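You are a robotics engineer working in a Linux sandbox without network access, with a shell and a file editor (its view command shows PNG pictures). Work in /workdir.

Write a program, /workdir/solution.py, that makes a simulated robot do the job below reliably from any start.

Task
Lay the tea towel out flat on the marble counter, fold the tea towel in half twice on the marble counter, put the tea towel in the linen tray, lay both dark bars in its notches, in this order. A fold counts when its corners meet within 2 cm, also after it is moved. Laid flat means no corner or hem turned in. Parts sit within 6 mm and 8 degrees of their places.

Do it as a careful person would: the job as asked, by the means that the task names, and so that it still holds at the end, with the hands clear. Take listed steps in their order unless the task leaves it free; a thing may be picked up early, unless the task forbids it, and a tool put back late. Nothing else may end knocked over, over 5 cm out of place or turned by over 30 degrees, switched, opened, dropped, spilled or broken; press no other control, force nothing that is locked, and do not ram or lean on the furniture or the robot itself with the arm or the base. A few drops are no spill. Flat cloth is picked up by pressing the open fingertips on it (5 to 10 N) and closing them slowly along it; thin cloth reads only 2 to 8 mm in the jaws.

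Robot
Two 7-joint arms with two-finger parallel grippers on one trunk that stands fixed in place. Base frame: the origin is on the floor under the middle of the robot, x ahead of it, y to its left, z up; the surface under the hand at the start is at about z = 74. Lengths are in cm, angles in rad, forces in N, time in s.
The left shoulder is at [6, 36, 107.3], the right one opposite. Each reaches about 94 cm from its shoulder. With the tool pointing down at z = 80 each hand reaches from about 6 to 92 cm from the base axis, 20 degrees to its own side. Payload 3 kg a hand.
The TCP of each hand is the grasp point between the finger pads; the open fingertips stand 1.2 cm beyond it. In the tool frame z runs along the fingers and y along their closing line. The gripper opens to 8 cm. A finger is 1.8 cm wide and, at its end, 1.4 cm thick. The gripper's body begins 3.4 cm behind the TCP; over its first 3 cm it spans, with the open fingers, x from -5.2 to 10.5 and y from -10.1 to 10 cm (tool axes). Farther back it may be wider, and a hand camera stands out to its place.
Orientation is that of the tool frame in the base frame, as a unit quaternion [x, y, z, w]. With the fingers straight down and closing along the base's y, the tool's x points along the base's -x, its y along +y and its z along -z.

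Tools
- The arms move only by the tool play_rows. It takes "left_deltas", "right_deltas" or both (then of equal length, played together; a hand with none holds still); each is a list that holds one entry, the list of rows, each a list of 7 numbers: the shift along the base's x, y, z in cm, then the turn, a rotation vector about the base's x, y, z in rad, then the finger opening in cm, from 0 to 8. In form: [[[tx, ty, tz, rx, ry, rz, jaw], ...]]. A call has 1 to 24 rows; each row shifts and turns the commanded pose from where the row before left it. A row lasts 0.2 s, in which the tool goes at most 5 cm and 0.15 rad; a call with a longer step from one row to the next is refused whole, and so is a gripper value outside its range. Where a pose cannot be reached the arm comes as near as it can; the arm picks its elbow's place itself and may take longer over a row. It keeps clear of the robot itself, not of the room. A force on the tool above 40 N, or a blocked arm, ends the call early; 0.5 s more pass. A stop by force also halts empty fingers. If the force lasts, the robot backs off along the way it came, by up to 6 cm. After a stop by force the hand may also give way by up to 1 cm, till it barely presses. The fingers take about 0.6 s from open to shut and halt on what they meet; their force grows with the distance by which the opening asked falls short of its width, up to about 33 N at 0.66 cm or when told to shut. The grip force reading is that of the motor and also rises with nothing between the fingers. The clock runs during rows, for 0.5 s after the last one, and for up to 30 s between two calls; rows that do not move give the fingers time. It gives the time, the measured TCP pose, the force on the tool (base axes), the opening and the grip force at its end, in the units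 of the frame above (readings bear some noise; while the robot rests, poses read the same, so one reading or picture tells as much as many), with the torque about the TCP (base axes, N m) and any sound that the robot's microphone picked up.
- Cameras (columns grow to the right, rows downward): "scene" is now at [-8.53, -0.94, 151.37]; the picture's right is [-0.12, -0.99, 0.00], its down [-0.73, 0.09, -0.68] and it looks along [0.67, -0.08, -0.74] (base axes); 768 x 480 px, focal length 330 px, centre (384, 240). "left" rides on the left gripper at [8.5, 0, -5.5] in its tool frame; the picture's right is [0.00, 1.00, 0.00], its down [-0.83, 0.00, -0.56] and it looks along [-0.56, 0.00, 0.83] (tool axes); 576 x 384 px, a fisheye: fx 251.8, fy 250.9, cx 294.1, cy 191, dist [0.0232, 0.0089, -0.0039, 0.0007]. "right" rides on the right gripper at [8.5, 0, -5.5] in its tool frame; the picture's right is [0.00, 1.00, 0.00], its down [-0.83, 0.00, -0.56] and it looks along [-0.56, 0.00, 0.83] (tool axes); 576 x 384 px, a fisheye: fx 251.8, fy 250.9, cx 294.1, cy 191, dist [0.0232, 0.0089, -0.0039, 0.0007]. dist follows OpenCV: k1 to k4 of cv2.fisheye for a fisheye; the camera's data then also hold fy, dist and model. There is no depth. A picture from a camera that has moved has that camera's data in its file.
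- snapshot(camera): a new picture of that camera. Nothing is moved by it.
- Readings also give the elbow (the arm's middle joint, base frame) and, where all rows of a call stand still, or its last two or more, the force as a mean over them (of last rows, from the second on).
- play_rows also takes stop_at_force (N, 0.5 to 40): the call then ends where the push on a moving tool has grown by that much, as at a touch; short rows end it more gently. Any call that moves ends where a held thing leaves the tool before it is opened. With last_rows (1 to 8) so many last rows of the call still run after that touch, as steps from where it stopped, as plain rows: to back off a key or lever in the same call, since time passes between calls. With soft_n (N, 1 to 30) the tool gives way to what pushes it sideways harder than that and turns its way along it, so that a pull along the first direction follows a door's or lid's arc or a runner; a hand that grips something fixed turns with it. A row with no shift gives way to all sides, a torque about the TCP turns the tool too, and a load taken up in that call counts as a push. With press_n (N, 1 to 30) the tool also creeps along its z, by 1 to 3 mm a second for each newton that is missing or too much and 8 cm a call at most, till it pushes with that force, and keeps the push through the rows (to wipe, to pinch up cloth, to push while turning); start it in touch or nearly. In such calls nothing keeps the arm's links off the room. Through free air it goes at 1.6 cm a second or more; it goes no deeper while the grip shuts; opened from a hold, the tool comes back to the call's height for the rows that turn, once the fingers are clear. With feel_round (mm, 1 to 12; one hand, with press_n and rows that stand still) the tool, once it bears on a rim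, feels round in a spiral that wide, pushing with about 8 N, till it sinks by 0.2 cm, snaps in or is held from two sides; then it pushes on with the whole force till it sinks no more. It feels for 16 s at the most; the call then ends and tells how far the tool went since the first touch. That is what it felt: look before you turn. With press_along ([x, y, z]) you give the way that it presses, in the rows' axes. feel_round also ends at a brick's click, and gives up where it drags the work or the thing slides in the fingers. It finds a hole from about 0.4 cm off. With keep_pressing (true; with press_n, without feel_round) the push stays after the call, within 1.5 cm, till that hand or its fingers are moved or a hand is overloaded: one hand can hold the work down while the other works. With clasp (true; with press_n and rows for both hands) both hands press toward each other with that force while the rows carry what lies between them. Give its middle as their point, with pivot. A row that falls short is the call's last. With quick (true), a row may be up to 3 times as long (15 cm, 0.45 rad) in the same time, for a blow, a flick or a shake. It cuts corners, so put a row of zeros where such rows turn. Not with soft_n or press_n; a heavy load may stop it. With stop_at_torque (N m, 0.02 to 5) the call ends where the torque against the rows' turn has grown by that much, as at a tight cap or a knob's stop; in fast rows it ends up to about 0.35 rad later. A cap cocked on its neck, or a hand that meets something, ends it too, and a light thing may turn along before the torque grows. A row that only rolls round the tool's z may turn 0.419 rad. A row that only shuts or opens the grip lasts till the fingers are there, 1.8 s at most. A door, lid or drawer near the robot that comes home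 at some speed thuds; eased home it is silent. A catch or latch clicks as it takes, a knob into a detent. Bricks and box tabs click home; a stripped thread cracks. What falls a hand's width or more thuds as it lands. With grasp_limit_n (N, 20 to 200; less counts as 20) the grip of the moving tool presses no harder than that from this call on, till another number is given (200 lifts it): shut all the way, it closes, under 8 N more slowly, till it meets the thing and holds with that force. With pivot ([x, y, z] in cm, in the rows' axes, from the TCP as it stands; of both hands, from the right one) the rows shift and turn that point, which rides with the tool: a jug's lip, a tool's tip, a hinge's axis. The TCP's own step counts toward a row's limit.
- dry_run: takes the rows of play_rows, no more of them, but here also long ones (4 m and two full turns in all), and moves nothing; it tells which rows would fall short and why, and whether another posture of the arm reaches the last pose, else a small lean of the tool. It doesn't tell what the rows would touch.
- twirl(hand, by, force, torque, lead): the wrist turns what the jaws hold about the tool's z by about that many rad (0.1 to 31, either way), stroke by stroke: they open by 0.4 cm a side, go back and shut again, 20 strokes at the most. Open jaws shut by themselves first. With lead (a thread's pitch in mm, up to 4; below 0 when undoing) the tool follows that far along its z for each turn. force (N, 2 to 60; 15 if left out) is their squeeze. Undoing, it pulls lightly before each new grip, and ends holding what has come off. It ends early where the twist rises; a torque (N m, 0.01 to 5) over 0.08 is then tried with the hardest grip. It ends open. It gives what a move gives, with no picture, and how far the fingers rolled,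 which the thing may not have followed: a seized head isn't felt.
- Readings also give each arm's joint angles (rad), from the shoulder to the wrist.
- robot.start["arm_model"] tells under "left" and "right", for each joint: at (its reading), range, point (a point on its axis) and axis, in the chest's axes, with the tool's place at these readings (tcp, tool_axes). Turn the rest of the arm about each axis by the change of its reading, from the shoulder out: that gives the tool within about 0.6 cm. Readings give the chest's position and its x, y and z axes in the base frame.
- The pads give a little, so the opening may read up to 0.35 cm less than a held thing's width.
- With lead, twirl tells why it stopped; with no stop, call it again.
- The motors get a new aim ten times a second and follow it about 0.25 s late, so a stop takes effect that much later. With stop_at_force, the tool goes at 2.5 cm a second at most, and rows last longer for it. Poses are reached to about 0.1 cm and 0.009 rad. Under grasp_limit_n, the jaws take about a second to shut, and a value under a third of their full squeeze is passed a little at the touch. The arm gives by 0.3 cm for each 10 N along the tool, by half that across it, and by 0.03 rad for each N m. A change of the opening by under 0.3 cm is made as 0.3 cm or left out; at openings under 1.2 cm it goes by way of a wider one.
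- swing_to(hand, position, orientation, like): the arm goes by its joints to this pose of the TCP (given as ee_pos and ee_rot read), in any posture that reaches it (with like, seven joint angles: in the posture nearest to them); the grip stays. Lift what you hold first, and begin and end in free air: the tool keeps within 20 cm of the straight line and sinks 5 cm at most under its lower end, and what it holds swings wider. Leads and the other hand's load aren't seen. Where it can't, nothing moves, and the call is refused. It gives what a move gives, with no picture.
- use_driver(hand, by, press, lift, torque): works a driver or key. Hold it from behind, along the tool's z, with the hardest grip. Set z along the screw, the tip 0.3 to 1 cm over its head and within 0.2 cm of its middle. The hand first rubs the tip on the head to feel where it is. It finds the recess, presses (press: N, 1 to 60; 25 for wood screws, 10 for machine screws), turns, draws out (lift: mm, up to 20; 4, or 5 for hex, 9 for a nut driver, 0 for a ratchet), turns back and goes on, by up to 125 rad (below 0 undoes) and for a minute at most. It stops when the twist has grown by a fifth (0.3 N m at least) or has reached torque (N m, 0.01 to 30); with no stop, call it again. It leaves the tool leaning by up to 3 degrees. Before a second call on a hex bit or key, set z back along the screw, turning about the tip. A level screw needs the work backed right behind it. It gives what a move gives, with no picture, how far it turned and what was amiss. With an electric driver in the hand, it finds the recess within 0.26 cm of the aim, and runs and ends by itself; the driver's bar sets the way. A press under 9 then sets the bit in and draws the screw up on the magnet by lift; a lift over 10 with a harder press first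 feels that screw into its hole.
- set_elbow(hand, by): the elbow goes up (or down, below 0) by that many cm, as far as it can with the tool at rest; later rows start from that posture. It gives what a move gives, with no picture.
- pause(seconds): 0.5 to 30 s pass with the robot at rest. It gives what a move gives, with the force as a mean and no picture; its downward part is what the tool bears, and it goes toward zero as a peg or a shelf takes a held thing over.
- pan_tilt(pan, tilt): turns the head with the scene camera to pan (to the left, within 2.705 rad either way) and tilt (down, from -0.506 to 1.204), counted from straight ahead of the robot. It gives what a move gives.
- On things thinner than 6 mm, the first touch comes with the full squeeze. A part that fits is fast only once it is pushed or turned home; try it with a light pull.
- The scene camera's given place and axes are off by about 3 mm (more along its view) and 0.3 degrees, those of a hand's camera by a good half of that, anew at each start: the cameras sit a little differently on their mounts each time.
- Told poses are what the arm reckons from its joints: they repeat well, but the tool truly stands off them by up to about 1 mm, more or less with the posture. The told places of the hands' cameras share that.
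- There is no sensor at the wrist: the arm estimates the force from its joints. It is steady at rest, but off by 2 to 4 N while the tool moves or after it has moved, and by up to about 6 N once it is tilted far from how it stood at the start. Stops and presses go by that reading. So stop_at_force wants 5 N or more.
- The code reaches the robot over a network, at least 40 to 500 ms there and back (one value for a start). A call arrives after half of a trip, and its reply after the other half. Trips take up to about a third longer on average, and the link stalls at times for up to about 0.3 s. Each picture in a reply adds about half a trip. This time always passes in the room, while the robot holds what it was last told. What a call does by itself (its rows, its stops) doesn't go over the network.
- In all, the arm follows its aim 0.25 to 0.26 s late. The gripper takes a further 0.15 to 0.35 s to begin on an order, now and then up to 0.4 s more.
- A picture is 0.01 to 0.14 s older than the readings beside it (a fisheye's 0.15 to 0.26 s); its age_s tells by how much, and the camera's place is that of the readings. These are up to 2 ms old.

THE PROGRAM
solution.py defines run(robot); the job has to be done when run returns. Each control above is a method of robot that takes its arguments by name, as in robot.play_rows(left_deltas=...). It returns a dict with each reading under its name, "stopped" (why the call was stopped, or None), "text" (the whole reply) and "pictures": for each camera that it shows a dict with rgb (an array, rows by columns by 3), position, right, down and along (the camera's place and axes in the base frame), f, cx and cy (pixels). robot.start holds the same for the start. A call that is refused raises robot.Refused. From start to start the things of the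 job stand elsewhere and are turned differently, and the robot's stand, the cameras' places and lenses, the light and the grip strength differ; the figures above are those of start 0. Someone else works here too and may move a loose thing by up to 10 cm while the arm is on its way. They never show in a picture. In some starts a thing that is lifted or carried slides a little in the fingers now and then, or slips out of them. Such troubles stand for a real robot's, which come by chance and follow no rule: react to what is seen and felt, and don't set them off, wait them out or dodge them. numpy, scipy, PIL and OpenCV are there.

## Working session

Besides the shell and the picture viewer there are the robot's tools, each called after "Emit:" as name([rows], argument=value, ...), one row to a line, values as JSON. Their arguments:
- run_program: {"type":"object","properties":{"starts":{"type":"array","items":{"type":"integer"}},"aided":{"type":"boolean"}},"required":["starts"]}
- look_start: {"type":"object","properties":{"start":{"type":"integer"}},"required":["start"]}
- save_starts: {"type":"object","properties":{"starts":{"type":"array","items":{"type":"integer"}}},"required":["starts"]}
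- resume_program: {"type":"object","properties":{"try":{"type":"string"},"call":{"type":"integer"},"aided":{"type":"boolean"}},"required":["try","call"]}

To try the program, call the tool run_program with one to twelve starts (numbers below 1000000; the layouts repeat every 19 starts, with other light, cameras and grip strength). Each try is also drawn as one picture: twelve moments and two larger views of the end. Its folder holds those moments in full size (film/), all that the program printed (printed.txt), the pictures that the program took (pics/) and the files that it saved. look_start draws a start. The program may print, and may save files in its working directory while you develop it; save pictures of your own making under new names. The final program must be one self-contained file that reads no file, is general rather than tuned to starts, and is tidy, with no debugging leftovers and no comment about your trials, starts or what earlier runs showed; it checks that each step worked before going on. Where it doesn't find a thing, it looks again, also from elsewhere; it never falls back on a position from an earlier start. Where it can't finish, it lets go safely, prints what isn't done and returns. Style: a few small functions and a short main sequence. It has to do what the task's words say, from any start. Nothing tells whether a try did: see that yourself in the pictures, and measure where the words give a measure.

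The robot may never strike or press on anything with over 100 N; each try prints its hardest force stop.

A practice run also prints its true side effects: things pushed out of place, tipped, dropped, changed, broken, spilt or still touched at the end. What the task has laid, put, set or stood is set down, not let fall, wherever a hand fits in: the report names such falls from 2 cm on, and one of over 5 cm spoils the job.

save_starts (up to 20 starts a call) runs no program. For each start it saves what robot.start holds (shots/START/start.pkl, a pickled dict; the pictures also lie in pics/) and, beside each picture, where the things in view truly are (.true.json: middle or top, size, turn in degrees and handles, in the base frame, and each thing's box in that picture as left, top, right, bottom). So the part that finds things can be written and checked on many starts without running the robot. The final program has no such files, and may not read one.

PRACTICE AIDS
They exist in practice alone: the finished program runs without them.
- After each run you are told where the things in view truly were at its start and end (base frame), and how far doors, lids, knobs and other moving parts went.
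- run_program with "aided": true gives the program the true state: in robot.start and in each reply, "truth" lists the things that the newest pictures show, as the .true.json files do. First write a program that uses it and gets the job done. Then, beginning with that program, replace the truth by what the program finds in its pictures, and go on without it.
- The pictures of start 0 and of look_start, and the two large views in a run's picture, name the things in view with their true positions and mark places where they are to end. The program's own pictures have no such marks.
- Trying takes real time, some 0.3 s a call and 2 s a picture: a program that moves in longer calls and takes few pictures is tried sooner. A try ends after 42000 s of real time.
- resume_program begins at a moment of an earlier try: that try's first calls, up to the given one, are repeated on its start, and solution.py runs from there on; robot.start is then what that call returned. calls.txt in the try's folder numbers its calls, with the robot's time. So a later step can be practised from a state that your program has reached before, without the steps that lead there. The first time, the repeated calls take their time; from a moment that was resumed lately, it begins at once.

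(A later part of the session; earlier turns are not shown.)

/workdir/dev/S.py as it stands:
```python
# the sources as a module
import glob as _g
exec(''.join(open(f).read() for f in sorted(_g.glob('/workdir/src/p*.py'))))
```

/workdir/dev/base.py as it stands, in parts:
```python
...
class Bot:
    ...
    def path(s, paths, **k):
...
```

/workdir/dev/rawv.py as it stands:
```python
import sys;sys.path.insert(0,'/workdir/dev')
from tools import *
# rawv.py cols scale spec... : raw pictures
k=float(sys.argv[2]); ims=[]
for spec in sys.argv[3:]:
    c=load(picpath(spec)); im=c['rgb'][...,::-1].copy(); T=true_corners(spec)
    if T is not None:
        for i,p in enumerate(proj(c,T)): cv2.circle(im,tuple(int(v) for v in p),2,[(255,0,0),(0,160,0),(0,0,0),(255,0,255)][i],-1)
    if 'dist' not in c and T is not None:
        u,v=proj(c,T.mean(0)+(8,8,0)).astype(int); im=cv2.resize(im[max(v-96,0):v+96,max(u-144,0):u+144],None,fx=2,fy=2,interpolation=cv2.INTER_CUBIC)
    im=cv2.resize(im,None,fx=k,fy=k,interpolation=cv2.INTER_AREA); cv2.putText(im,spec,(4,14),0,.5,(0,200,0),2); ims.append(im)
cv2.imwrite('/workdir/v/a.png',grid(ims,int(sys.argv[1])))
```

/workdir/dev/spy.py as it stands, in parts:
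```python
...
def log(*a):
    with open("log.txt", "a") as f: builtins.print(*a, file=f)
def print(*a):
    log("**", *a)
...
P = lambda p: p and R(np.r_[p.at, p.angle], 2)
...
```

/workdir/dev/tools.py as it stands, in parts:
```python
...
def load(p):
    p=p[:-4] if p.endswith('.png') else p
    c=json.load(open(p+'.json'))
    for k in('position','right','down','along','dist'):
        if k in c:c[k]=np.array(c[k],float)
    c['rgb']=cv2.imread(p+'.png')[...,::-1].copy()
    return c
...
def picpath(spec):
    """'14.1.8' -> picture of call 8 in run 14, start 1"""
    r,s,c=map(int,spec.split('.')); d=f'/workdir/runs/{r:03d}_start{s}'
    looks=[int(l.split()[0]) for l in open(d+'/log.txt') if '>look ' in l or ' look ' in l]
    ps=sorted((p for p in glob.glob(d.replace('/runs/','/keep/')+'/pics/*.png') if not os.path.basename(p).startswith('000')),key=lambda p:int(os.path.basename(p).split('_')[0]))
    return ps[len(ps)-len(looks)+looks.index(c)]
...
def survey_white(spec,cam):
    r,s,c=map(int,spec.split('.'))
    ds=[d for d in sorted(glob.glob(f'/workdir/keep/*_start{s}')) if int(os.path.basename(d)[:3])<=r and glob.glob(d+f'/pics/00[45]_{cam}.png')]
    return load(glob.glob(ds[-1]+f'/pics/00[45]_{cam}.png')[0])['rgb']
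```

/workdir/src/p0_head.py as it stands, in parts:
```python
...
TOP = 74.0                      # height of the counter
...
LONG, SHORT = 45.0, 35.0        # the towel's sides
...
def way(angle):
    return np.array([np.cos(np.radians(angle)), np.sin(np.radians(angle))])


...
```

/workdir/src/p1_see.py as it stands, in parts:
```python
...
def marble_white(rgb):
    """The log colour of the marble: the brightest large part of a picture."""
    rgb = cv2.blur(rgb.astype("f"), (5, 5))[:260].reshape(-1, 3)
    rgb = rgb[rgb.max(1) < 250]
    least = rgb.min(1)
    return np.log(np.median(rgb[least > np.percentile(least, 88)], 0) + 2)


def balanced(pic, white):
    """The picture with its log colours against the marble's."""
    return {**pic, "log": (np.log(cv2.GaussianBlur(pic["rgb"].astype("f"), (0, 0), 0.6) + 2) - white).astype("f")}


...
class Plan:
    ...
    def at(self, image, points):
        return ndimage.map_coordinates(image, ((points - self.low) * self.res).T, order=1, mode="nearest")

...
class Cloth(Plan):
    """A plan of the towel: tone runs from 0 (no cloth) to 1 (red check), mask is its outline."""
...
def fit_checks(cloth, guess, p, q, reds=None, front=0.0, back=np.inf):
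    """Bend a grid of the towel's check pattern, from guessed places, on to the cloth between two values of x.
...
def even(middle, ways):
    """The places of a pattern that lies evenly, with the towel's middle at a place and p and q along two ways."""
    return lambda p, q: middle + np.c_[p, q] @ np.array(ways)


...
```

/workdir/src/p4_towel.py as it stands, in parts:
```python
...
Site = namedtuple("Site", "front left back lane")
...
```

```bash
cd /workdir; cat > dev/skq.py <<'E'
import sys,glob,re,numpy as np
rows=[]
for run in sys.argv[1:]:
  for d in sorted(glob.glob(f'runs/{int(run):03d}_start*')):
    sk=[]; first=False; pulls=0; last=''
    for l in open(d+'/log.txt'):
        w=l.split()
        if 'lay_flat>rest' in l: sk=[]; pulls=0
        if 'unskew>' in l and 'unskew>' not in last: pulls+=1
        if l[0].isdigit(): last=l
        if l.startswith('   fit_sheet'): sk.append(float(w[4]))
        if l.startswith('   peek strip'): P=np.array(eval(w[2])); first=True
        if l.startswith('   peek swing') and first:
            Q=np.array(eval(w[2])); first=False
            rows.append((sk[0],sk[-1],pulls,P[3,1]-P[2,1],P[0,1]-P[1,1],Q[2,1]-Q[3,1],Q[2,0]-Q[3,0],int(d[-3:])))
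R=np.array(sorted(rows))
for r in R: print('nat %+.1f final %.1f pulls %d  Ldy %+.1f Rdy %+.1f split y %+.1f x %+.1f  s%d'%tuple(r))
for c,n in ((3,'Ldy'),(5,'split')):
    A=np.c_[np.ones(len(R)),R[:,0],R[:,1]-1.7]; k=np.linalg.lstsq(A,R[:,c],rcond=None)[0]; print(n,k.round(2),(A@k-R[:,c]).std().round(2))
E
python dev/skq.py 81 82 83 84
```

```text
nat -2.2 final 1.2 pulls 5  Ldy -0.2 Rdy -0.5 split y -0.6 x +2.8  s332
nat -2.2 final 1.9 pulls 1  Ldy -0.4 Rdy -0.6 split y -0.9 x +0.1  s370
nat -1.7 final 1.6 pulls 1  Ldy +0.1 Rdy -0.2 split y -1.3 x +0.8  s364
nat -1.7 final 1.8 pulls 1  Ldy -0.2 Rdy -0.8 split y -1.1 x +0.3  s341
nat -1.4 final 1.7 pulls 1  Ldy +0.1 Rdy +0.0 split y -0.6 x -0.2  s347
nat -1.4 final 1.6 pulls 1  Ldy +0.0 Rdy -0.2 split y -1.0 x +0.3  s323
nat -1.4 final 1.8 pulls 1  Ldy +0.2 Rdy -0.1 split y -0.8 x +0.3  s393
nat -1.3 final 1.4 pulls 2  Ldy +0.3 Rdy -0.1 split y -1.3 x +1.1  s357
nat -1.3 final 1.8 pulls 1  Ldy -0.1 Rdy -0.1 split y -1.0 x +0.3  s359
nat -1.3 final 1.2 pulls 2  Ldy +0.0 Rdy +0.1 split y -0.9 x +0.0  s376
nat -1.3 final 1.3 pulls 2  Ldy -0.2 Rdy -0.2 split y -1.3 x +0.9  s346
nat -1.2 final 1.9 pulls 1  Ldy -0.2 Rdy -0.8 split y -1.5 x +0.6  s339
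nat -1.1 final 1.6 pulls 1  Ldy +0.1 Rdy -0.3 split y -0.6 x -0.2  s375
nat -1.1 final 1.4 pulls 2  Ldy +0.0 Rdy -0.4 split y -0.8 x +0.0  s343
nat -0.9 final 1.1 pulls 3  Ldy +0.1 Rdy -0.7 split y -0.9 x +0.2  s348
nat -0.9 final 2.0 pulls 1  Ldy +0.9 Rdy +0.5 split y +0.9 x +0.1  s351
nat -0.9 final 1.7 pulls 1  Ldy +0.7 Rdy +0.2 split y +0.0 x +0.0  s334
nat -0.9 final 1.8 pulls 1  Ldy +0.1 Rdy -0.1 split y -1.1 x +0.4  s328
nat -0.8 final 1.5 pulls 1  Ldy +0.1 Rdy +0.0 split y -0.7 x +0.0  s366
nat -0.8 final 1.5 pulls 1  Ldy +0.2 Rdy -0.1 split y -0.8 x +0.0  s361
nat -0.8 final 1.8 pulls 1  Ldy +0.4 Rdy -0.2 split y -0.3 x +0.0  s326
nat -0.7 final 1.8 pulls 1  Ldy +0.3 Rdy -0.2 split y -1.7 x -0.2  s367
nat -0.7 final 1.6 pulls 1  Ldy +0.4 Rdy -0.1 split y -1.6 x +0.5  s354
nat -0.6 final 1.7 pulls 1  Ldy +0.2 Rdy -0.1 split y -1.1 x +0.9  s342
nat -0.5 final 1.5 pulls 1  Ldy +0.6 Rdy +0.5 split y +0.3 x +0.1  s344
nat -0.5 final 1.7 pulls 1  Ldy +0.4 Rdy +0.0 split y -0.7 x -0.1  s336
nat -0.2 final 1.4 pulls 2  Ldy +0.4 Rdy +0.2 split y -0.7 x -0.3  s367
nat -0.1 final 1.9 pulls 2  Ldy +0.8 Rdy +0.6 split y +0.2 x +0.7  s374
nat +0.0 final 1.9 pulls 1  Ldy +0.6 Rdy +0.7 split y +0.6 x +0.2  s341
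nat +0.0 final 1.7 pulls 1  Ldy +0.4 Rdy +0.0 split y -0.3 x +0.2  s339
nat +0.1 final 1.7 pulls 1  Ldy +0.3 Rdy +0.4 split y -1.1 x +0.8  s364
nat +0.2 final 1.6 pulls 1  Ldy +1.9 Rdy +0.2 split y +1.6 x +1.4  s330
nat +0.2 final 2.0 pulls 1  Ldy +0.7 Rdy +0.3 split y +0.6 x +0.0  s371
nat +0.3 final 2.0 pulls 1  Ldy +1.0 Rdy +0.9 split y +0.6 x +0.0  s362
nat +0.3 final 1.9 pulls 1  Ldy +1.0 Rdy +0.2 split y +0.5 x +0.3  s345
nat +0.3 final 2.1 pulls 1  Ldy +0.2 Rdy +0.0 split y -0.7 x -0.3  s324
nat +1.0 final 1.8 pulls 1  Ldy +1.2 Rdy +0.1 split y +0.6 x +0.6  s338
Ldy [ 0.68  0.47 -0.01] 0.3
split [-0.1   0.57  0.31] 0.63
```

```bash
cd /workdir; S=""; for s in 361 362 364 367 370 371; do n=$(grep -m1 -E "^[0-9]+ \[0\] fold_again>look left" runs/084_start$s/log.txt | cut -d' ' -f1); S="$S 84.$s.$n"; done; echo $S; python dev/rawv.py 3 0.75 $S
```

```text
84.361.73 84.362.103 84.364.86 84.367.144 84.370.78 84.371.103
```

View /workdir/v/a.png

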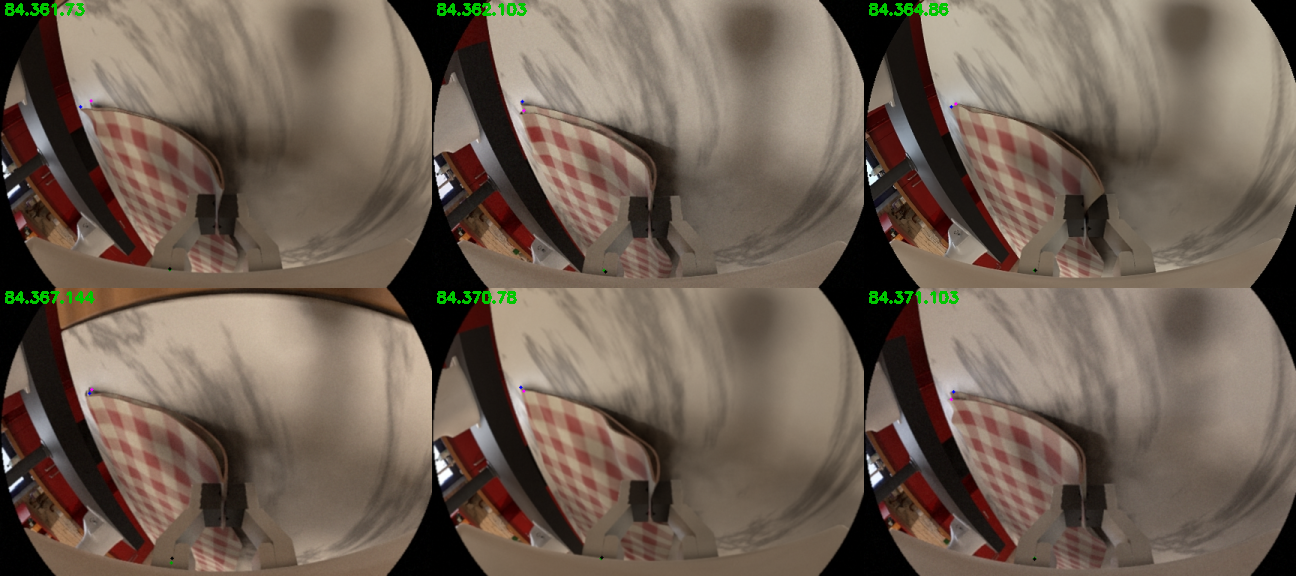

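```bash
cd /workdir; sed -n 1,60p dev/tools.py | cut -c1-200; grep -n "peek strip" -B4 runs/084_start362/log.txt | cut -c1-150; grep "   flat" runs/084_start362/log.txt
```

```text
import cv2,numpy as np,json,pickle,glob,os,sys
def proj(c,P):
    d=np.asarray(P,float)-c['position']
    x,y,z=d@c['right'],d@c['down'],d@c['along']
    if 'dist' in c:
        r=np.maximum(np.hypot(x,y),1e-9);th=np.arctan2(r,z);k=c['dist']
        td=th*(1+k[0]*th**2+k[1]*th**4+k[2]*th**6+k[3]*th**8)
        return np.stack([c['cx']+c['f']*td*x/r,c['cy']+c['fy']*td*y/r],-1)
    return np.stack([c['cx']+c['f']*x/z,c['cy']+c['f']*y/z],-1)
def load(p):
    p=p[:-4] if p.endswith('.png') else p
    c=json.load(open(p+'.json'))
    for k in('position','right','down','along','dist'):
        if k in c:c[k]=np.array(c[k],float)
    c['rgb']=cv2.imread(p+'.png')[...,::-1].copy()
    return c
def top(c,x0,x1,y0,y1,s,z=74.1):
    X,Y=np.meshgrid(x1-np.arange(int((x1-x0)*s))/s,y1-np.arange(int((y1-y0)*s))/s,indexing='ij')
    uv=proj(c,np.stack([X,Y,np.full_like(X,z)],-1)).astype('f')
    return cv2.remap(c['rgb'][...,::-1].copy(),uv[...,0],uv[...,1],cv2.INTER_CUBIC)
def truth(i,name):
    out=[]
    for c in('scene','left','right'):
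        for x in json.load(open(f'/workdir/shots/{i}/pics/000_{c}.true.json'))['things']:
            x.pop('box',None)
            if x['name']==name and x not in out: out.append(x)
    return out
def grid(ims,n):
    h=max(i.shape[0] for i in ims);w=max(i.shape[1] for i in ims)
    ims=[cv2.copyMakeBorder(i,0,h-i.shape[0],0,w-i.shape[1],0) for i in ims]
    while len(ims)%n: ims.append(ims[0]*0)
    return np.vstack([np.hstack(ims[i:i+n]) for i in range(0,len(ims),n)])
def picpath(spec):
    """'14.1.8' -> picture of call 8 in run 14, start 1"""
    r,s,c=map(int,spec.split('.')); d=f'/workdir/runs/{r:03d}_start{s}'
    looks=[int(l.split()[0]) for l in open(d+'/log.txt') if '>look ' in l or ' look ' in l]
    ps=sorted((p for p in glob.glob(d.replace('/runs/','/keep/')+'/pics/*.png') if not os.path.basename(p).startswith('000')),key=lambda p:int(os.path.basename(p).split('_')[0]))
    return ps[len(ps)-len(looks)+looks.index(c)]
def true_corners(spec):
    r,s,c=map(int,spec.split('.')); T=None; seen=False
    for l in open(f'/workdir/runs/{r:03d}_start{s}/log.txt'):
        if l[0].isdigit():
            if seen: break
            seen=int(l.split()[0])==c
        if l.startswith('      T'): T=np.array(eval(l.split()[1]))
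    return T
def layout(i):
    t=truth(i%19,'marble counter')[0]['top']; return t[0]-29.5,t[1]
def survey_white(spec,cam):
    r,s,c=map(int,spec.split('.'))
    ds=[d for d in sorted(glob.glob(f'/workdir/keep/*_start{s}')) if int(os.path.basename(d)[:3])<=r and glob.glob(d+f'/pics/00[45]_{cam}.png')]
    return load(glob.glob(ds[-1]+f'/pics/00[45]_{cam}.png')[0])['rgb']
184-105 [229] fold_again>fold_again>release>rise>move R[56.0,-1.6,87.9] F[2,-2,0] o5.97 Jr[0.1,0.5,0.5,2.0,-0.3,0.7,-0.8]
185-106 [232] fold_again>fold_again>see_corners>see_corners>move R[41.5,-18.1,97.0] F[-1,-1,0] o5.97 Jr[0.1,-0.3,0.4,2.7,0.2,0.8,0.3]
186-107 [0] fold_again>fold_again>see_corners>see_corners>see_cloth>look right
187-108 [233] fold_again>fold_again>see_corners>see_corners>move R[45.5,-26.0,104.0] F[0,0,1] o5.97 Jr[-0.0,-0.4,0.3,2.6,0.1,1.0,0.1]
188:   peek strip [[40.2,-4.8,74.1],[40.5,-5.7,74.1],[39.7,39.8,74.2],[39.9,40.8,74.1]] [56.0,37.6,77.6] [40.1,-5.6]
   flat [[69.9,-3.9,74.1],[35.1,-4.7,74.1],[36.3,39.9,74.1],[70.9,41.0,75.2]] (1, 1)
```

```bash
cd /workdir; cat > dev/t_end.py <<'E'
import sys,re; sys.path.insert(0,'dev')
import tools
from S import *
def outer_of(cloth, side):
    points = cloth.points(cloth.mask) * (1, -side)
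    return np.percentile(points[np.linalg.norm(points - points[points.sum(1).argmin()], axis=1) < 6], 1, axis=0) * (1, -side)
def top_of(cloth, reds, side, outer):
    guess = even(outer + (SHORT / 2 + 0.4, -side * (LONG / 2 + 0.5)), [way(90 * side), way(180)])
    return fit_checks(cloth, guess, *np.mgrid[14:22:0.4, 11:17:0.4], reds)
f=lambda v:'%+.1f,%+.1f'%tuple(v[:2])
for run in sys.argv[1:]:
  for d in sorted(tools.glob.glob(f'runs/{int(run):03d}_start*')):
    L=open(d+'/log.txt').read().split('\n'); s=int(d[-3:]); site=Site(*eval([l for l in L if l.startswith('   survey')][0].split()[1])); looks={}
    for l in L:
        w=l.split()
        if l.startswith('   flat'): reds=eval(''.join(w[2:])); looks={}
        if 'fold_again' in l and '>look' in l: looks[w[-1]]=int(w[0])
        if l.startswith('   peek strip'):
            P=np.array(eval(w[2]))[:,:2]; out=f'{run} {s}'
            for cam,side,r,top,low in (('left',1,(reds[0],1-reds[1]),P[2],P[3]),('right',-1,(1-reds[0],1-reds[1]),P[1],P[0])):
                if cam not in looks: continue
                spec=f'{run}.{s}.{looks[cam]}'; pic=balanced(tools.load(tools.picpath(spec)),marble_white(tools.survey_white(spec,cam)))
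                cloth=Cloth(pic,site,TOP+0.3); o=outer_of(cloth,side); t=top_of(cloth,r,side,o); c=t.at(LONG/2,SHORT/2)
                out+=f' | {cam} toperr {f(c-top)} lap true {f((low-top)*(-1,side))} seen {f((o-c)*(-1,side))} fit {t.misfit:.3f}'
            print(out)
E
python dev/t_end.py 84 83 82
```

```text
84 361 | left toperr -1.6,-0.0 lap true -0.4,+0.2 seen -1.0,-0.3 fit 0.179 | right toperr +0.4,+0.2 lap true +0.1,+0.1 seen +1.0,+0.8 fit 0.042
84 362 | left toperr -2.8,+0.2 lap true -0.2,+1.0 seen -2.0,+0.4 fit 0.171 | right toperr +0.7,+0.4 lap true +0.3,-0.9 seen +1.1,+0.3 fit 0.053
84 364 | left toperr +1.6,-4.0 lap true -0.3,+0.1 seen +1.6,+4.0 fit 0.188 | right toperr +0.5,+0.6 lap true -0.2,+0.2 seen +0.4,+0.6 fit 0.046
84 364 | left toperr -0.9,-0.6 lap true -0.1,+0.3 seen -0.5,+0.9 fit 0.130 | right toperr +0.1,+0.2 lap true -0.1,-0.4 seen +0.2,-0.1 fit 0.038
84 366 | left toperr -0.1,-0.6 lap true -0.3,+0.1 seen -0.0,-0.2 fit 0.189 | right toperr +0.1,+0.0 lap true -0.1,-0.0 seen +0.6,+0.3 fit 0.035
84 367 | left toperr +7.1,-2.5 lap true -0.2,+0.3 seen +0.6,+0.9 fit 0.175 | right toperr +0.1,+0.3 lap true +0.5,+0.2 seen +1.2,+0.5 fit 0.051
84 367 | left toperr -1.0,+1.6 lap true -0.3,+0.4 seen -0.6,-1.4 fit 0.182 | right toperr -0.3,-0.1 lap true +0.5,-0.2 seen +0.8,-0.2 fit 0.052
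84 370 | left toperr +2.4,+1.7 lap true -0.3,-0.4 seen -0.4,-1.9 fit 0.151 | right toperr +0.7,+0.7 lap true +0.3,+0.6 seen +1.2,+1.2 fit 0.042
84 371 | left toperr -2.4,-4.0 lap true -0.3,+0.7 seen -0.8,+4.4 fit 0.189 | right toperr +0.8,+0.4 lap true -0.1,-0.3 seen +0.7,+0.2 fit 0.052
84 374 | left toperr +4.0,+1.9 lap true -0.1,+0.8 seen +2.6,-1.2 fit 0.168 | right toperr +0.4,-0.2 lap true -0.1,-0.6 seen +0.5,+0.2 fit 0.056
84 375 | left toperr -0.8,-4.4 lap true -0.1,+0.1 seen -0.2,+4.6 fit 0.181 | right toperr -0.3,-0.2 lap true +0.1,+0.3 seen -0.3,+0.2 fit 0.031
84 376 | left toperr +2.8,-1.3 lap true -0.3,+0.0 seen -0.3,+0.9 fit 0.103 | right toperr +0.1,+0.1 lap true -0.2,-0.1 seen +0.8,+0.4 fit 0.036
84 393 | left toperr -1.6,-4.0 lap true +0.1,+0.2 seen -1.0,+4.0 fit 0.194 | right toperr +0.4,+0.3 lap true -0.1,+0.1 seen +0.9,+0.5 fit 0.034
83 342 | right toperr +0.3,+0.5 lap true +0.3,+0.1 seen +1.1,+1.0 fit 0.043
83 343 | right toperr -0.2,-0.4 lap true +0.3,+0.4 seen -0.0,-0.2 fit 0.043
83 344 | right toperr +0.6,+0.5 lap true -0.0,-0.5 seen +0.6,+0.6 fit 0.051
83 345 | right toperr +0.2,-0.2 lap true -0.1,-0.2 seen +0.5,-0.1 fit 0.049
83 346 | right toperr +0.0,-0.4 lap true -0.1,+0.2 seen +0.0,-0.1 fit 0.036
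83 347 | right toperr +0.5,+0.5 lap true +0.3,-0.0 seen +1.1,+0.7 fit 0.040
83 348 | right toperr -0.1,-0.4 lap true -0.5,+0.7 seen -0.2,+0.2 fit 0.041
83 351 | right toperr +0.2,-0.0 lap true -0.0,-0.5 seen +0.5,+0.1 fit 0.045
83 354 | right toperr +0.4,+0.9 lap true +0.5,+0.1 seen +1.1,+1.1 fit 0.046
83 357 | right toperr +0.5,+0.0 lap true +0.1,+0.1 seen +1.0,+0.4 fit 0.039
83 359 | right toperr +0.5,+0.5 lap true +0.2,+0.1 seen +0.9,+0.9 fit 0.037
82 323 | right toperr +0.6,+1.2 lap true +0.3,+0.2 seen +1.5,+1.6 fit 0.043
82 324 | right toperr +0.5,+0.2 lap true +0.3,-0.0 seen +1.2,+0.8 fit 0.040
82 326 | right toperr -0.1,+0.3 lap true -0.1,+0.2 seen +0.6,+0.4 fit 0.038
82 328 | right toperr +0.7,+0.9 lap true +0.1,+0.1 seen +1.2,+1.1 fit 0.049
82 330 | right toperr +0.5,+0.3 lap true -0.3,-0.2 seen +0.1,+0.4 fit 0.052
82 332 | right toperr -3.8,-0.2 lap true +3.1,+0.5 seen -0.6,+0.1 fit 0.053
82 334 | right toperr +0.3,+0.9 lap true +0.1,-0.2 seen +1.2,+0.9 fit 0.042
82 336 | right toperr +0.6,+0.7 lap true -0.1,-0.0 seen +1.0,+0.7 fit 0.043
82 338 | right toperr +0.3,-0.1 lap true -0.4,-0.1 seen +0.1,-0.1 fit 0.045
82 339 | right toperr +0.6,-0.4 lap true -0.0,+0.8 seen +1.1,+0.5 fit 0.045
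82 339 | right toperr +0.5,+0.0 lap true -0.6,-0.0 seen +0.7,+0.3 fit 0.039
82 341 | right toperr -0.9,-0.3 lap true +0.1,+0.8 seen -0.5,+0.4 fit 0.048
82 341 | right toperr +1.3,+1.3 lap true -0.8,-0.7 seen +1.1,+1.2 fit 0.061
```

```bash
cd /workdir; ls; ls src dev; wc -l src/*; cat dev/build.sh
```

```text
__pycache__
dev
keep
old
pics
runs
sheet_old.txt
shots
solution.py
src
start0
v
dev:
S.py
base.py
build.sh
c1.py
c2.py
c3.py
chir.py
cq.py
crop.py
droop.py
dry.py
e1.py
e10.py
e2.py
e3.py
e4.py
e5.py
e6.py
e7.py
e8.py
e9.py
ears.pkl
ed.py
endv.py
f1.py
f1q.py
f2.py
f2q.py
f3.py
f4.py
f5.py
f6.py
f7.py
f8.py
f9.py
f9q.py
film.py
flats.pkl
flats.py
fq.py
g1.py
h1.py
h2.py
h3.py
h4.py
hang.py
hangq.py
i1.py
i2.py
i3.py
j.py
jj.py
jq.py
jsite.py
jv.sh
jview.py
k1.py
l9.npy
last.py
layq.py
lays.py
ll.sh
m1q.py
mateq.py
packv.py
pics.py
pinches.py
pq.py
pstat.py
qq.py
r1.py
rawv.py
sheet.py
sites.py
skq.py
smoke.py
smoke2.py
smoke3.py
smoke4.py
spy.py
stops.py
story.py
stripv.py
swe.py
swq.py
t1.py
t2.py
t3.py
t4.py
t5.py
t_bar.py
t_card.py
t_corner.py
t_ear.py
t_ear2.py
t_ear3.py
t_ear4.py
t_edge.py
t_end.py
t_front.py
t_l9.py
t_layers.py
t_left.py
t_lies.py
t_lies2.py
t_pack.py
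t_rows.py
t_sheet.py
t_sheet2.py
t_sheet3.py
t_shift.py
t_top.py
t_tray.py
tails.py
tips.py
tonev.py
tools.py
trayv.py
tri.py
triq.py
tt.py
tuckq.py
tv.py
tv.sh
var.sh
x1.py
x10.py
x11.py
x12.py
x13.py
x14.py
x2.py
x3.py
x4.py
x5.py
x6.py
x7.py
x8.py
x9.py
z1.py
zc.py

src:
p0_head.py
p1_see.py
p2_things.py
p3_move.py
p4_towel.py
p5_fold.py
p6_bars.py
   61 src/p0_head.py
  323 src/p1_see.py
  144 src/p2_things.py
  199 src/p3_move.py
  331 src/p4_towel.py
  191 src/p5_fold.py
  112 src/p6_bars.py
 1361 total
#!/bin/bash
# build.sh [experiment]  -> solution.py ; "final" leaves the wrapper out
cd /workdir
if [ "$1" = final ]; then cat src/p*.py > solution.py; else cat src/p*.py dev/spy.py ${1:+dev/$1.py} > solution.py; fi
python -m py_compile solution.py && wc -l solution.py
```

```bash
cd /workdir; cat src/p0_head.py src/p1_see.py
```

```text
"""Spread a tea towel, fold it twice, put it in the linen tray and lay two bars across it.

Lengths are in cm and angles in degrees, in the robot's base frame.
"""
from collections import namedtuple
from contextlib import suppress
from itertools import product, takewhile

import cv2
import numpy as np
from scipy import ndimage
from scipy.optimize import least_squares, minimize
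from scipy.spatial.distance import pdist
from scipy.spatial.transform import Rotation

TOP = 74.0                      # height of the counter
TOUCH = 75.4                    # TCP height with the fingertips on cloth
LONG, SHORT = 45.0, 35.0        # the towel's sides
STRIPE = 1.765                  # width of its stripes
PUSH = 10                       # N with which the fingertips bear on cloth
CLEAR = 0.10                    # the worst misfit of a corner that lies open
INSET = 1.7                     # a corner is pinched this far along its hem
SPAN = 41.2                     # between the hands when they hold a long hem taut
SKEW = 1.9                      # of the spread towel, with which its layers come out even
DROP = 16.2                     # from a hand that holds the first fold to the hems
DIAGONAL = 38                   # angle between its diagonal and its long sides
TRAY = (28.0, 22.8)             # outer size of the tray
RIM, END_WALL = 78.6, 77.3      # heights of its notched walls and of its end walls
NOTCH, NOTCH_FLOOR = 6.0, 77.3  # how far the notches lie from its middle, and their height
BAR = (24.4, 1.6)               # length and thickness of a bar
GRIP_HEIGHT = 1.5               # of the TCP over a held bar's underside
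TRIES, ROUNDS = 8, 14           # fresh starts with the towel, and rounds of looking and acting in a step
PATIENCE = 3000                 # seconds after which the towel is given up
NEAREST, FARTHEST = 38.0, 88.0  # the hands move freely only between these values of x
CRAMPED, REACH = 40.0, 76.0     # and pinch well only between these distances from their shoulders
HANDS = ("left", "right")
SIDE = {"left": 1, "right": -1}
SHOULDER = {"left": np.array([6, 36, 107.3]), "right": np.array([6, -36, 107.3])}
MID_YAW = {"left": -65, "right": 35}    # the middle of each wrist's turning range
POSTURE = [0, 0, 0, 2.3, 0, 1, 0]       # joint angles with the elbow up
DOWN = Rotation.from_quat([0, 1, 0, 0])


class Trouble(Exception):
    """A step did not work out."""


def unit(v):
    return np.asarray(v, float) / np.linalg.norm(v)


def way(angle):
    return np.array([np.cos(np.radians(angle)), np.sin(np.radians(angle))])


def heading(v):
    return np.degrees(np.arctan2(v[1], v[0]))


def left_of(v):
    return np.array([-v[1], v[0]])
# ---------------------------------------------------------------- seeing

def project(pic, points):
    """Pixel columns and rows of base-frame points."""
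    d = points - np.asarray(pic["position"])
    x, y, z = d @ pic["right"], d @ pic["down"], d @ pic["along"]
    r = np.maximum(np.hypot(x, y), 1e-9)
    t = np.arctan2(r, z)
    if "dist" in pic:
        t = t * (1 + sum(k * t ** (2 * i + 2) for i, k in enumerate(pic["dist"])))
    else:
        t = np.tan(np.minimum(t, 1.5))
    return pic["cx"] + pic["f"] * t * x / r, pic["cy"] + pic.get("fy", pic["f"]) * t * y / r


def marble_white(rgb):
    """The log colour of the marble: the brightest large part of a picture."""
    rgb = cv2.blur(rgb.astype("f"), (5, 5))[:260].reshape(-1, 3)
    rgb = rgb[rgb.max(1) < 250]
    least = rgb.min(1)
    return np.log(np.median(rgb[least > np.percentile(least, 88)], 0) + 2)


def balanced(pic, white):
    """The picture with its log colours against the marble's."""
    return {**pic, "log": (np.log(cv2.GaussianBlur(pic["rgb"].astype("f"), (0, 0), 0.6) + 2) - white).astype("f")}


def colours(pic, points):
    """Brightness, redness and yellowness at a grid of points, and which of them are in view."""
    u, v = project(pic, points)
    r, g, b = np.moveaxis(cv2.remap(pic["log"], u.astype("f"), v.astype("f"), cv2.INTER_LINEAR), -1, 0)
    rows, cols = pic["log"].shape[:2]
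    seen = (u > 1) & (u < cols - 2) & (v > 1) & (v < rows - 2)
    if "dist" in pic:
        seen &= (np.hypot(u - pic["cx"], v - pic["cy"]) < 280) & (v < 325)
    return g, r - g, g - b, seen


class Plan:
    """A picture laid out on a level plane, with rows along x and columns along y."""

    def __init__(self, pic, low, high, z=TOP + 0.1, res=5):
        self.low, self.res = np.array(low, float), res
        self.x, self.y = np.meshgrid(*[np.arange(a, b, 1 / res) for a, b in zip(low, high)], indexing="ij")
        points = np.stack([self.x, self.y, np.full_like(self.x, z)], -1)
        self.light, self.red, self.yellow, self.seen = colours(pic, points)

    def at(self, image, points):
        return ndimage.map_coordinates(image, ((points - self.low) * self.res).T, order=1, mode="nearest")

    def points(self, mask):
        return np.stack([self.x[mask], self.y[mask]], -1)

    def grown(self, mask, width):
        n = int(width * self.res) | 1
        return cv2.dilate(mask.astype("u1"), cv2.getStructuringElement(cv2.MORPH_ELLIPSE, (n, n))) > 0

    def opened(self, mask, width):
        return self.grown(~self.grown(~mask, width), width)

    def closed(self, mask, width):
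        return ~self.opened(~mask, width)


def largest(mask):
    labels, count = ndimage.label(mask)
    return labels == 1 + np.argmax(np.bincount(labels.ravel(), minlength=2)[1:]) if count else mask


class Cloth(Plan):
    """A plan of the towel: tone runs from 0 (no cloth) to 1 (red check), mask is its outline."""

    def __init__(self, pic, counter, z=TOP + 0.1):
        super().__init__(pic, (counter.front - 10, counter.left - 110), (counter.front + 50, counter.left + 6), z)
        beside = (self.x < counter.front + 0.3) | (self.y > counter.left - 0.3)
        checks = self.opened((self.red > 0.55) & (self.yellow < 0.25) & self.seen & ~beside, 0.5)
        near = self.grown(largest(self.grown(checks, 5)), 4.5)
        tint = self.red + 0.8 * self.yellow
        marble = (self.seen & ~near & ~beside & (np.abs(tint) < 0.15) & (self.light > -1.2)).astype("f")
        spread = lambda image: cv2.GaussianBlur(image, (0, 0), 4 * self.res)
        tint = tint - spread(tint * marble) / (spread(marble) + 1e-4)
        self.tone = (np.log1p(np.clip(tint, 0, 1) / 0.1) / np.log1p(10)).astype("f")
        dull = self.light + self.red < np.where(beside, -0.5, -1.0)
        other = ((self.yellow > np.where(beside, 0.14, 0.2)) | dull) & (self.red < 0.7)
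        self.tone[~self.seen | ~near | self.opened(other, 0.3)] = 0
        body = self.opened((self.tone > 0.36) & (self.red > self.yellow) & ~beside, 0.5)
        self.mask = ndimage.binary_fill_holes(largest(self.opened(self.closed(body, 2.4), 1.0)))


def check_pattern(p, q, reds, firsts=(1.32, 1.615)):
    """The tone at p along the long hem and q along the short hem from a corner.

    reds tells for both hems whether the first stripe across them is a red one.
    """
    a, b = [0.5 + (0.5 - red) * np.tanh(2.7 * np.sin(np.pi * (np.maximum(s, 0.5) - first) / STRIPE))
            for s, red, first in zip((p, q), reds, firsts)]
    inside = (1 + np.tanh(p / 0.2)) * (1 + np.tanh(q / 0.2)) / 4
    return inside * np.minimum(0.22 + 0.3 * (a + b) + 0.4 * a * b, 1)


def corner_weight(p, q):
    """How much each spot round a corner counts: most of all the bare marble next to it."""
    edge = np.minimum(p, q)
    weight = (edge > -2) * (np.maximum(p, q) < 5.2) * np.exp(-(p * p + q * q) / 25) * np.where(edge < -0.3, 2, 1)
    return weight / weight.sum()


Corner = namedtuple("Corner", "at long short misfit")


def fit_corner(cloth, at, long, short, reds):
    """Refine a corner's place and the directions of its hems against the check pattern."""
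    p, q = np.mgrid[-1.9:5.2:0.25, -1.9:5.2:0.25].reshape(2, -1)
    model, weight = check_pattern(p, q, reds), corner_weight(p, q)
    spots = lambda s: s[:2] + np.outer(p, s[2:4]) + np.outer(q, s[4:])

    def residual(s):
        error = cloth.at(cloth.tone, spots(s)) - model
        stretch = [np.hypot(*s[2:4]) - 1, np.hypot(*s[4:]) - 1, 0.15 * s[2:4] @ s[4:]]
        return np.r_[np.sqrt(weight) * (error - np.clip(weight @ error, -0.1, 0.1)), 0.3 * np.array(stretch)]

    s = least_squares(residual, np.r_[at, long, short], x_scale=[1, 1, .2, .2, .2, .2], max_nfev=25).x
    unseen = weight @ (1 - cloth.at(cloth.seen.astype("f"), spots(s)))
    return Corner(s[:2], unit(s[2:4]), unit(s[4:]), np.linalg.norm(residual(s)) + 0.3 * unseen)


def find_corners(cloth, limit):
    """The towel's corners that lie open on the marble, the clearest first."""
    offsets = np.moveaxis(np.mgrid[-7:7.01:2 / cloth.res, -7:7.01:2 / cloth.res], 0, -1)
    small = cv2.GaussianBlur(cloth.tone, (0, 0), 1)[::2, ::2]
    blur = lambda image, kernel: cv2.filter2D(image, -1, kernel.astype("f"), borderType=cv2.BORDER_CONSTANT)
    hems = [np.array([way(a), way(a + span)]) for a in range(0, 360, 10) for span in (78, 98)]
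    fits = []
    for reds in product((0, 1), repeat=2):
        errors = []
        for hem in hems:
            p, q = np.moveaxis(offsets @ np.linalg.inv(hem), -1, 0)
            model, weight = check_pattern(p, q, reds, (1.47, 1.47)), corner_weight(p, q)
            errors.append(blur(small ** 2, weight) - 2 * blur(small, weight * model) + (weight * model ** 2).sum())
        error, best = np.min(errors, 0), np.argmin(errors, 0)
        dips = np.argwhere((error == ndimage.minimum_filter(error, 5)) & (error < 0.035))
        for dip in sorted(dips, key=lambda d: error[tuple(d)])[:4]:
            at, (u, v) = cloth.low + dip * 2 / cloth.res, hems[best[tuple(dip)]]
            fits += [fit_corner(cloth, at, u, v, reds), fit_corner(cloth, at, v, u, reds[::-1])]
    corners = []
    for fit in sorted(fits, key=lambda c: c.misfit):
        if fit.misfit < limit and all(np.linalg.norm(fit.at - c.at) > 4 for c in corners):
            corners.append(fit)
    return corners


def lies_on_top(cloth, corner):
    """Whether the checks run on unbroken along a corner's long hem, as they do where no other layer covers it."""
    def follow(reds):
        shape, misfits = np.r_[corner.at, corner.long, corner.short, np.zeros(4)], []
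        for reach in range(6, 19, 3):
            p, q = np.mgrid[0.3:reach:0.3, 0.3:5:0.3].reshape(2, -1)
            model, basis = check_pattern(p, q, reds), np.c_[p ** 0, p, q, p * p / 100, p * q / 100]

            def residual(s):
                error = cloth.at(cloth.tone, basis @ s.reshape(5, 2)) - model
                stretch = np.array([np.hypot(*s[2:4]), np.hypot(*s[4:6])]) - 1
                return np.r_[(error - error.mean()) / np.sqrt(p.size), 0.3 * stretch, 0.02 * s[6:]]

            shape = least_squares(residual, shape, x_scale=[1, 1, .1, .1, .2, .2, 1, 1, 1, 1], max_nfev=15).x
            misfits.append(np.linalg.norm(residual(shape)))
        return misfits

    return min(map(follow, product((0, 1), repeat=2)))[-1] < 0.115


def tip_of(cloth, outward):
    """The middle of the towel 3 cm short of its farthest point in a direction, and the area of its last 5 cm."""
    points = cloth.points(cloth.opened(cloth.mask, 2))
    depth = (points @ outward).max() - points @ outward
    band = points[np.abs(depth - 3) < 1]
    aside = np.abs((band - points[depth.argmin()]) @ left_of(outward))
    return band[aside < aside.min() + 6].mean(0), (depth < 5).sum() / cloth.res ** 2


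def outermost(cloth):
    """How far the folded towel's layers reach toward the robot and to the right, at that corner."""
    points = cloth.points(cloth.mask)
    return np.percentile(points[np.linalg.norm(points - points[points.sum(1).argmin()], axis=1) < 6], 1, axis=0)


def outline(cloth, beyond=0.0):
    """The towel's corners, from straight lines along its four sides where they lie past x = beyond."""
    body = cloth.closed(cloth.mask, 6)
    rim = cloth.points(body & cloth.grown(~body, 0.6))
    box, lines = cv2.boxPoints(cv2.minAreaRect(rim.astype("f"))), []
    for a, b in zip(box, np.roll(box, -1, 0)):
        along, across = ((rim - (a + b) / 2) @ v for v in (unit(b - a), left_of(unit(b - a))))
        side = rim[(np.abs(along) < np.linalg.norm(b - a) / 2 - 2) & (np.abs(across) < 3.5) & (rim[:, 0] > beyond)]
        if len(side) < 10:
            raise Trouble("the towel is out of shape")
        u, v, x, y = cv2.fitLine(side.astype("f"), cv2.DIST_L1, 0, 0.01, 0.001).ravel()
        lines.append([-v, u, v * x - u * y])
    meets = np.cross(lines, np.roll(lines, 1, 0)).astype(float)
    return meets[:, :2] / meets[:, 2:]


def in_order(quad, ahead):
    """A quadrangle's near left, near right, far right and far left corner, as seen looking along ahead."""
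    ways = np.array([way(heading(ahead) + turn) for turn in (135, -135, -45, 45)])
    return quad[np.argmax(ways @ np.array([unit(corner - quad.mean(0)) for corner in quad]).T, 1)]


def sides(quad):
    return np.linalg.norm(quad - np.roll(quad, -1, 0), axis=1)


def check_size(quad, length, width, slack):
    if (np.abs(sides(quad) - [length, width] * 2).reshape(2, 2) > slack).any():
        raise Trouble("the towel is out of shape")
    return quad


Sheet = namedtuple("Sheet", "at misfit flaw reds")


def whole_pattern(p, q, reds):
    """The tone at p along the towel's length and q along its width from its middle."""
    a, b = [0.5 + (0.5 - red) * np.tanh(2.7 * np.sin(np.pi * s / STRIPE)) for s, red in zip((p, q), reds)]
    inside = (1 + np.tanh((LONG / 2 - np.abs(p)) / 0.2)) * (1 + np.tanh((SHORT / 2 - np.abs(q)) / 0.2)) / 4
    return inside * np.minimum(0.22 + 0.3 * (a + b) + 0.4 * a * b, 1)


def fit_checks(cloth, guess, p, q, reds=None, front=0.0, back=np.inf):
    """Bend a grid of the towel's check pattern, from guessed places, on to the cloth between two values of x.

    The result gives the places of the pattern's points, the mean and the worst misfit, and which stripes are red.
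    """
    terms = lambda p, q: np.polynomial.legendre.legvander2d(np.divide(p, LONG / 2), np.divide(q, SHORT / 2), (6, 5))
    basis, orders = terms(p, q).reshape(p.size, -1), np.add.outer(range(7), range(6)).ravel()

    def refine(shape, reds, order, blur):
        tone = cv2.GaussianBlur(cloth.tone, (0, 0), blur * cloth.res)
        model = ndimage.gaussian_filter(whole_pattern(p, q, reds), blur / 0.4).ravel()
        slopes, stiffness = np.gradient(tone, 1 / cloth.res), np.tile(np.where(orders > order, 1e6, 1 + orders ** 2 / 4), 2)
        for _ in range(12):
            spots = basis @ shape
            on_top = spots[:, 0] > front
            error = (model - cloth.at(tone, spots)) * on_top
            slope = np.hstack([basis * (cloth.at(s, spots) * on_top)[:, None] for s in slopes])
            shape = shape + np.linalg.solve(slope.T @ slope + np.diag(stiffness), slope.T @ error).reshape(2, -1).T
        return error.std(), shape, reds, (error * (spots[:, 0] < back)).reshape(p.shape)

    start = np.linalg.lstsq(basis, guess(p.ravel(), q.ravel()), rcond=None)[0]
    fit = min((refine(start, these, 2, 0.5) for these in ([reds] if reds else product((0, 1), repeat=2))), key=lambda f: f[0])
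    for order, blur in ((4, 0.5), (11, 0.2)):
        fit = refine(fit[1], fit[2], order, blur)
    misfit, shape, reds, error = fit
    flaw = np.sqrt(ndimage.gaussian_filter(error ** 2, 1.5).max())
    return Sheet(lambda p, q: (terms(p, q) @ shape).squeeze(), misfit, flaw, reds)


def even(middle, ways):
    """The places of a pattern that lies evenly, with the towel's middle at a place and p and q along two ways."""
    return lambda p, q: middle + np.c_[p, q] @ np.array(ways)


def fit_sheet(cloth, site):
    """The pattern of the spread towel, with p to the left and q to the back; a far hem with no room may be uneven."""
    quad = check_size(in_order(outline(cloth), way(0)), LONG, SHORT, 7)
    back, room = lengthwise(quad), site.back - site.front - SHORT + 1.5
    guess = even(np.average(quad, 0, (1, 1, 3, 3)) - SHORT / 4 * back, [(quad[3] - quad[2]) / LONG, back])
    return fit_checks(cloth, guess, *np.mgrid[-23.2:23.3:0.4, -18.2:18.3:0.4], None, site.front + 0.6, site.back + 2 * room)


def fit_end(cloth, sheet, side):
    """The pattern along the spread towel's left (1) or right (-1) hem, refined in a close picture."""
    p, q = np.mgrid[13:23.3:0.4, -12:12.1:0.4]
    return fit_checks(cloth, sheet.at, side * p, q, sheet.reds)


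def lengthwise(quad):
    """The way from a quadrangle's near side to its far one."""
    return unit(quad[2:].sum(0) - quad[:2].sum(0))


def fit_pack(cloth, quad):
    """The pattern of the twice folded towel's top layer, with p and q toward its near left corner."""
    ways = np.array([-lengthwise(quad), left_of(lengthwise(quad))])
    return fit_checks(cloth, even(quad.mean(0) - (LONG / 4, SHORT / 4) @ ways, ways), *np.mgrid[2:21.7:0.4, 2:16.5:0.4])


def fit_top(cloth, reds, outer):
    """The pattern of the twice folded towel's top layer, next to the outermost point of its open corner."""
    guess = even(outer + (SHORT / 2 + 0.4, LONG / 2 + 0.6), [way(-90), way(180)])
    return fit_checks(cloth, guess, *np.mgrid[13:22:0.4, 9:17:0.4], reds)


def fit_flap(cloth, reds):
    """The pattern of the once folded towel's top layer."""
    quad = check_size(in_order(outline(cloth), way(0)), LONG, SHORT / 2, 4)
    guess = even(quad[2:].mean(0), [unit(quad[3] - quad[2]), lengthwise(quad)])
    return fit_checks(cloth, guess, *np.mgrid[-21.7:21.8:0.4, -15.5:-3:0.4], reds)


def inset_corners(inset):
    """The p and q of the near left, near right, far right and far left corner, so far inside of both hems."""
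    return np.array([1, -1, -1, 1]) * (LONG / 2 - inset), np.array([-1, -1, 1, 1]) * (SHORT / 2 - inset)


def sheet_corners(sheet, inset=0.0):
    return sheet.at(*inset_corners(inset))


def skew(sheet):
    """How far the far hem lies to the left of the near one."""
    near_left, near_right, far_right, far_left = sheet_corners(sheet)
    excess = np.linalg.norm(near_right - far_left) - np.linalg.norm(near_left - far_right)
    return excess * np.hypot(LONG, SHORT) / LONG / 2


def unevenness(cloth, sheet, front):
    """The worst sign of a crease, a turned-in corner or a turned-in hem: below 1 on a towel that lies flat."""
    quad, tips = sheet_corners(sheet), 1.6 * sheet_corners(sheet, 3) - 0.6 * sheet_corners(sheet, 7)
    blunt = 6 * np.sqrt(2) - np.linalg.norm(quad - sheet_corners(sheet, 6), axis=1)
    bare = (1 - cloth.at(cloth.tone, tips) / whole_pattern(*inset_corners(0.6), sheet.reds)) * (tips[:, 0] > front)
    return max(sheet.flaw / 0.26, *blunt / 0.85, *bare / 0.7, *([LONG, SHORT] * 2 - sides(quad)))
```

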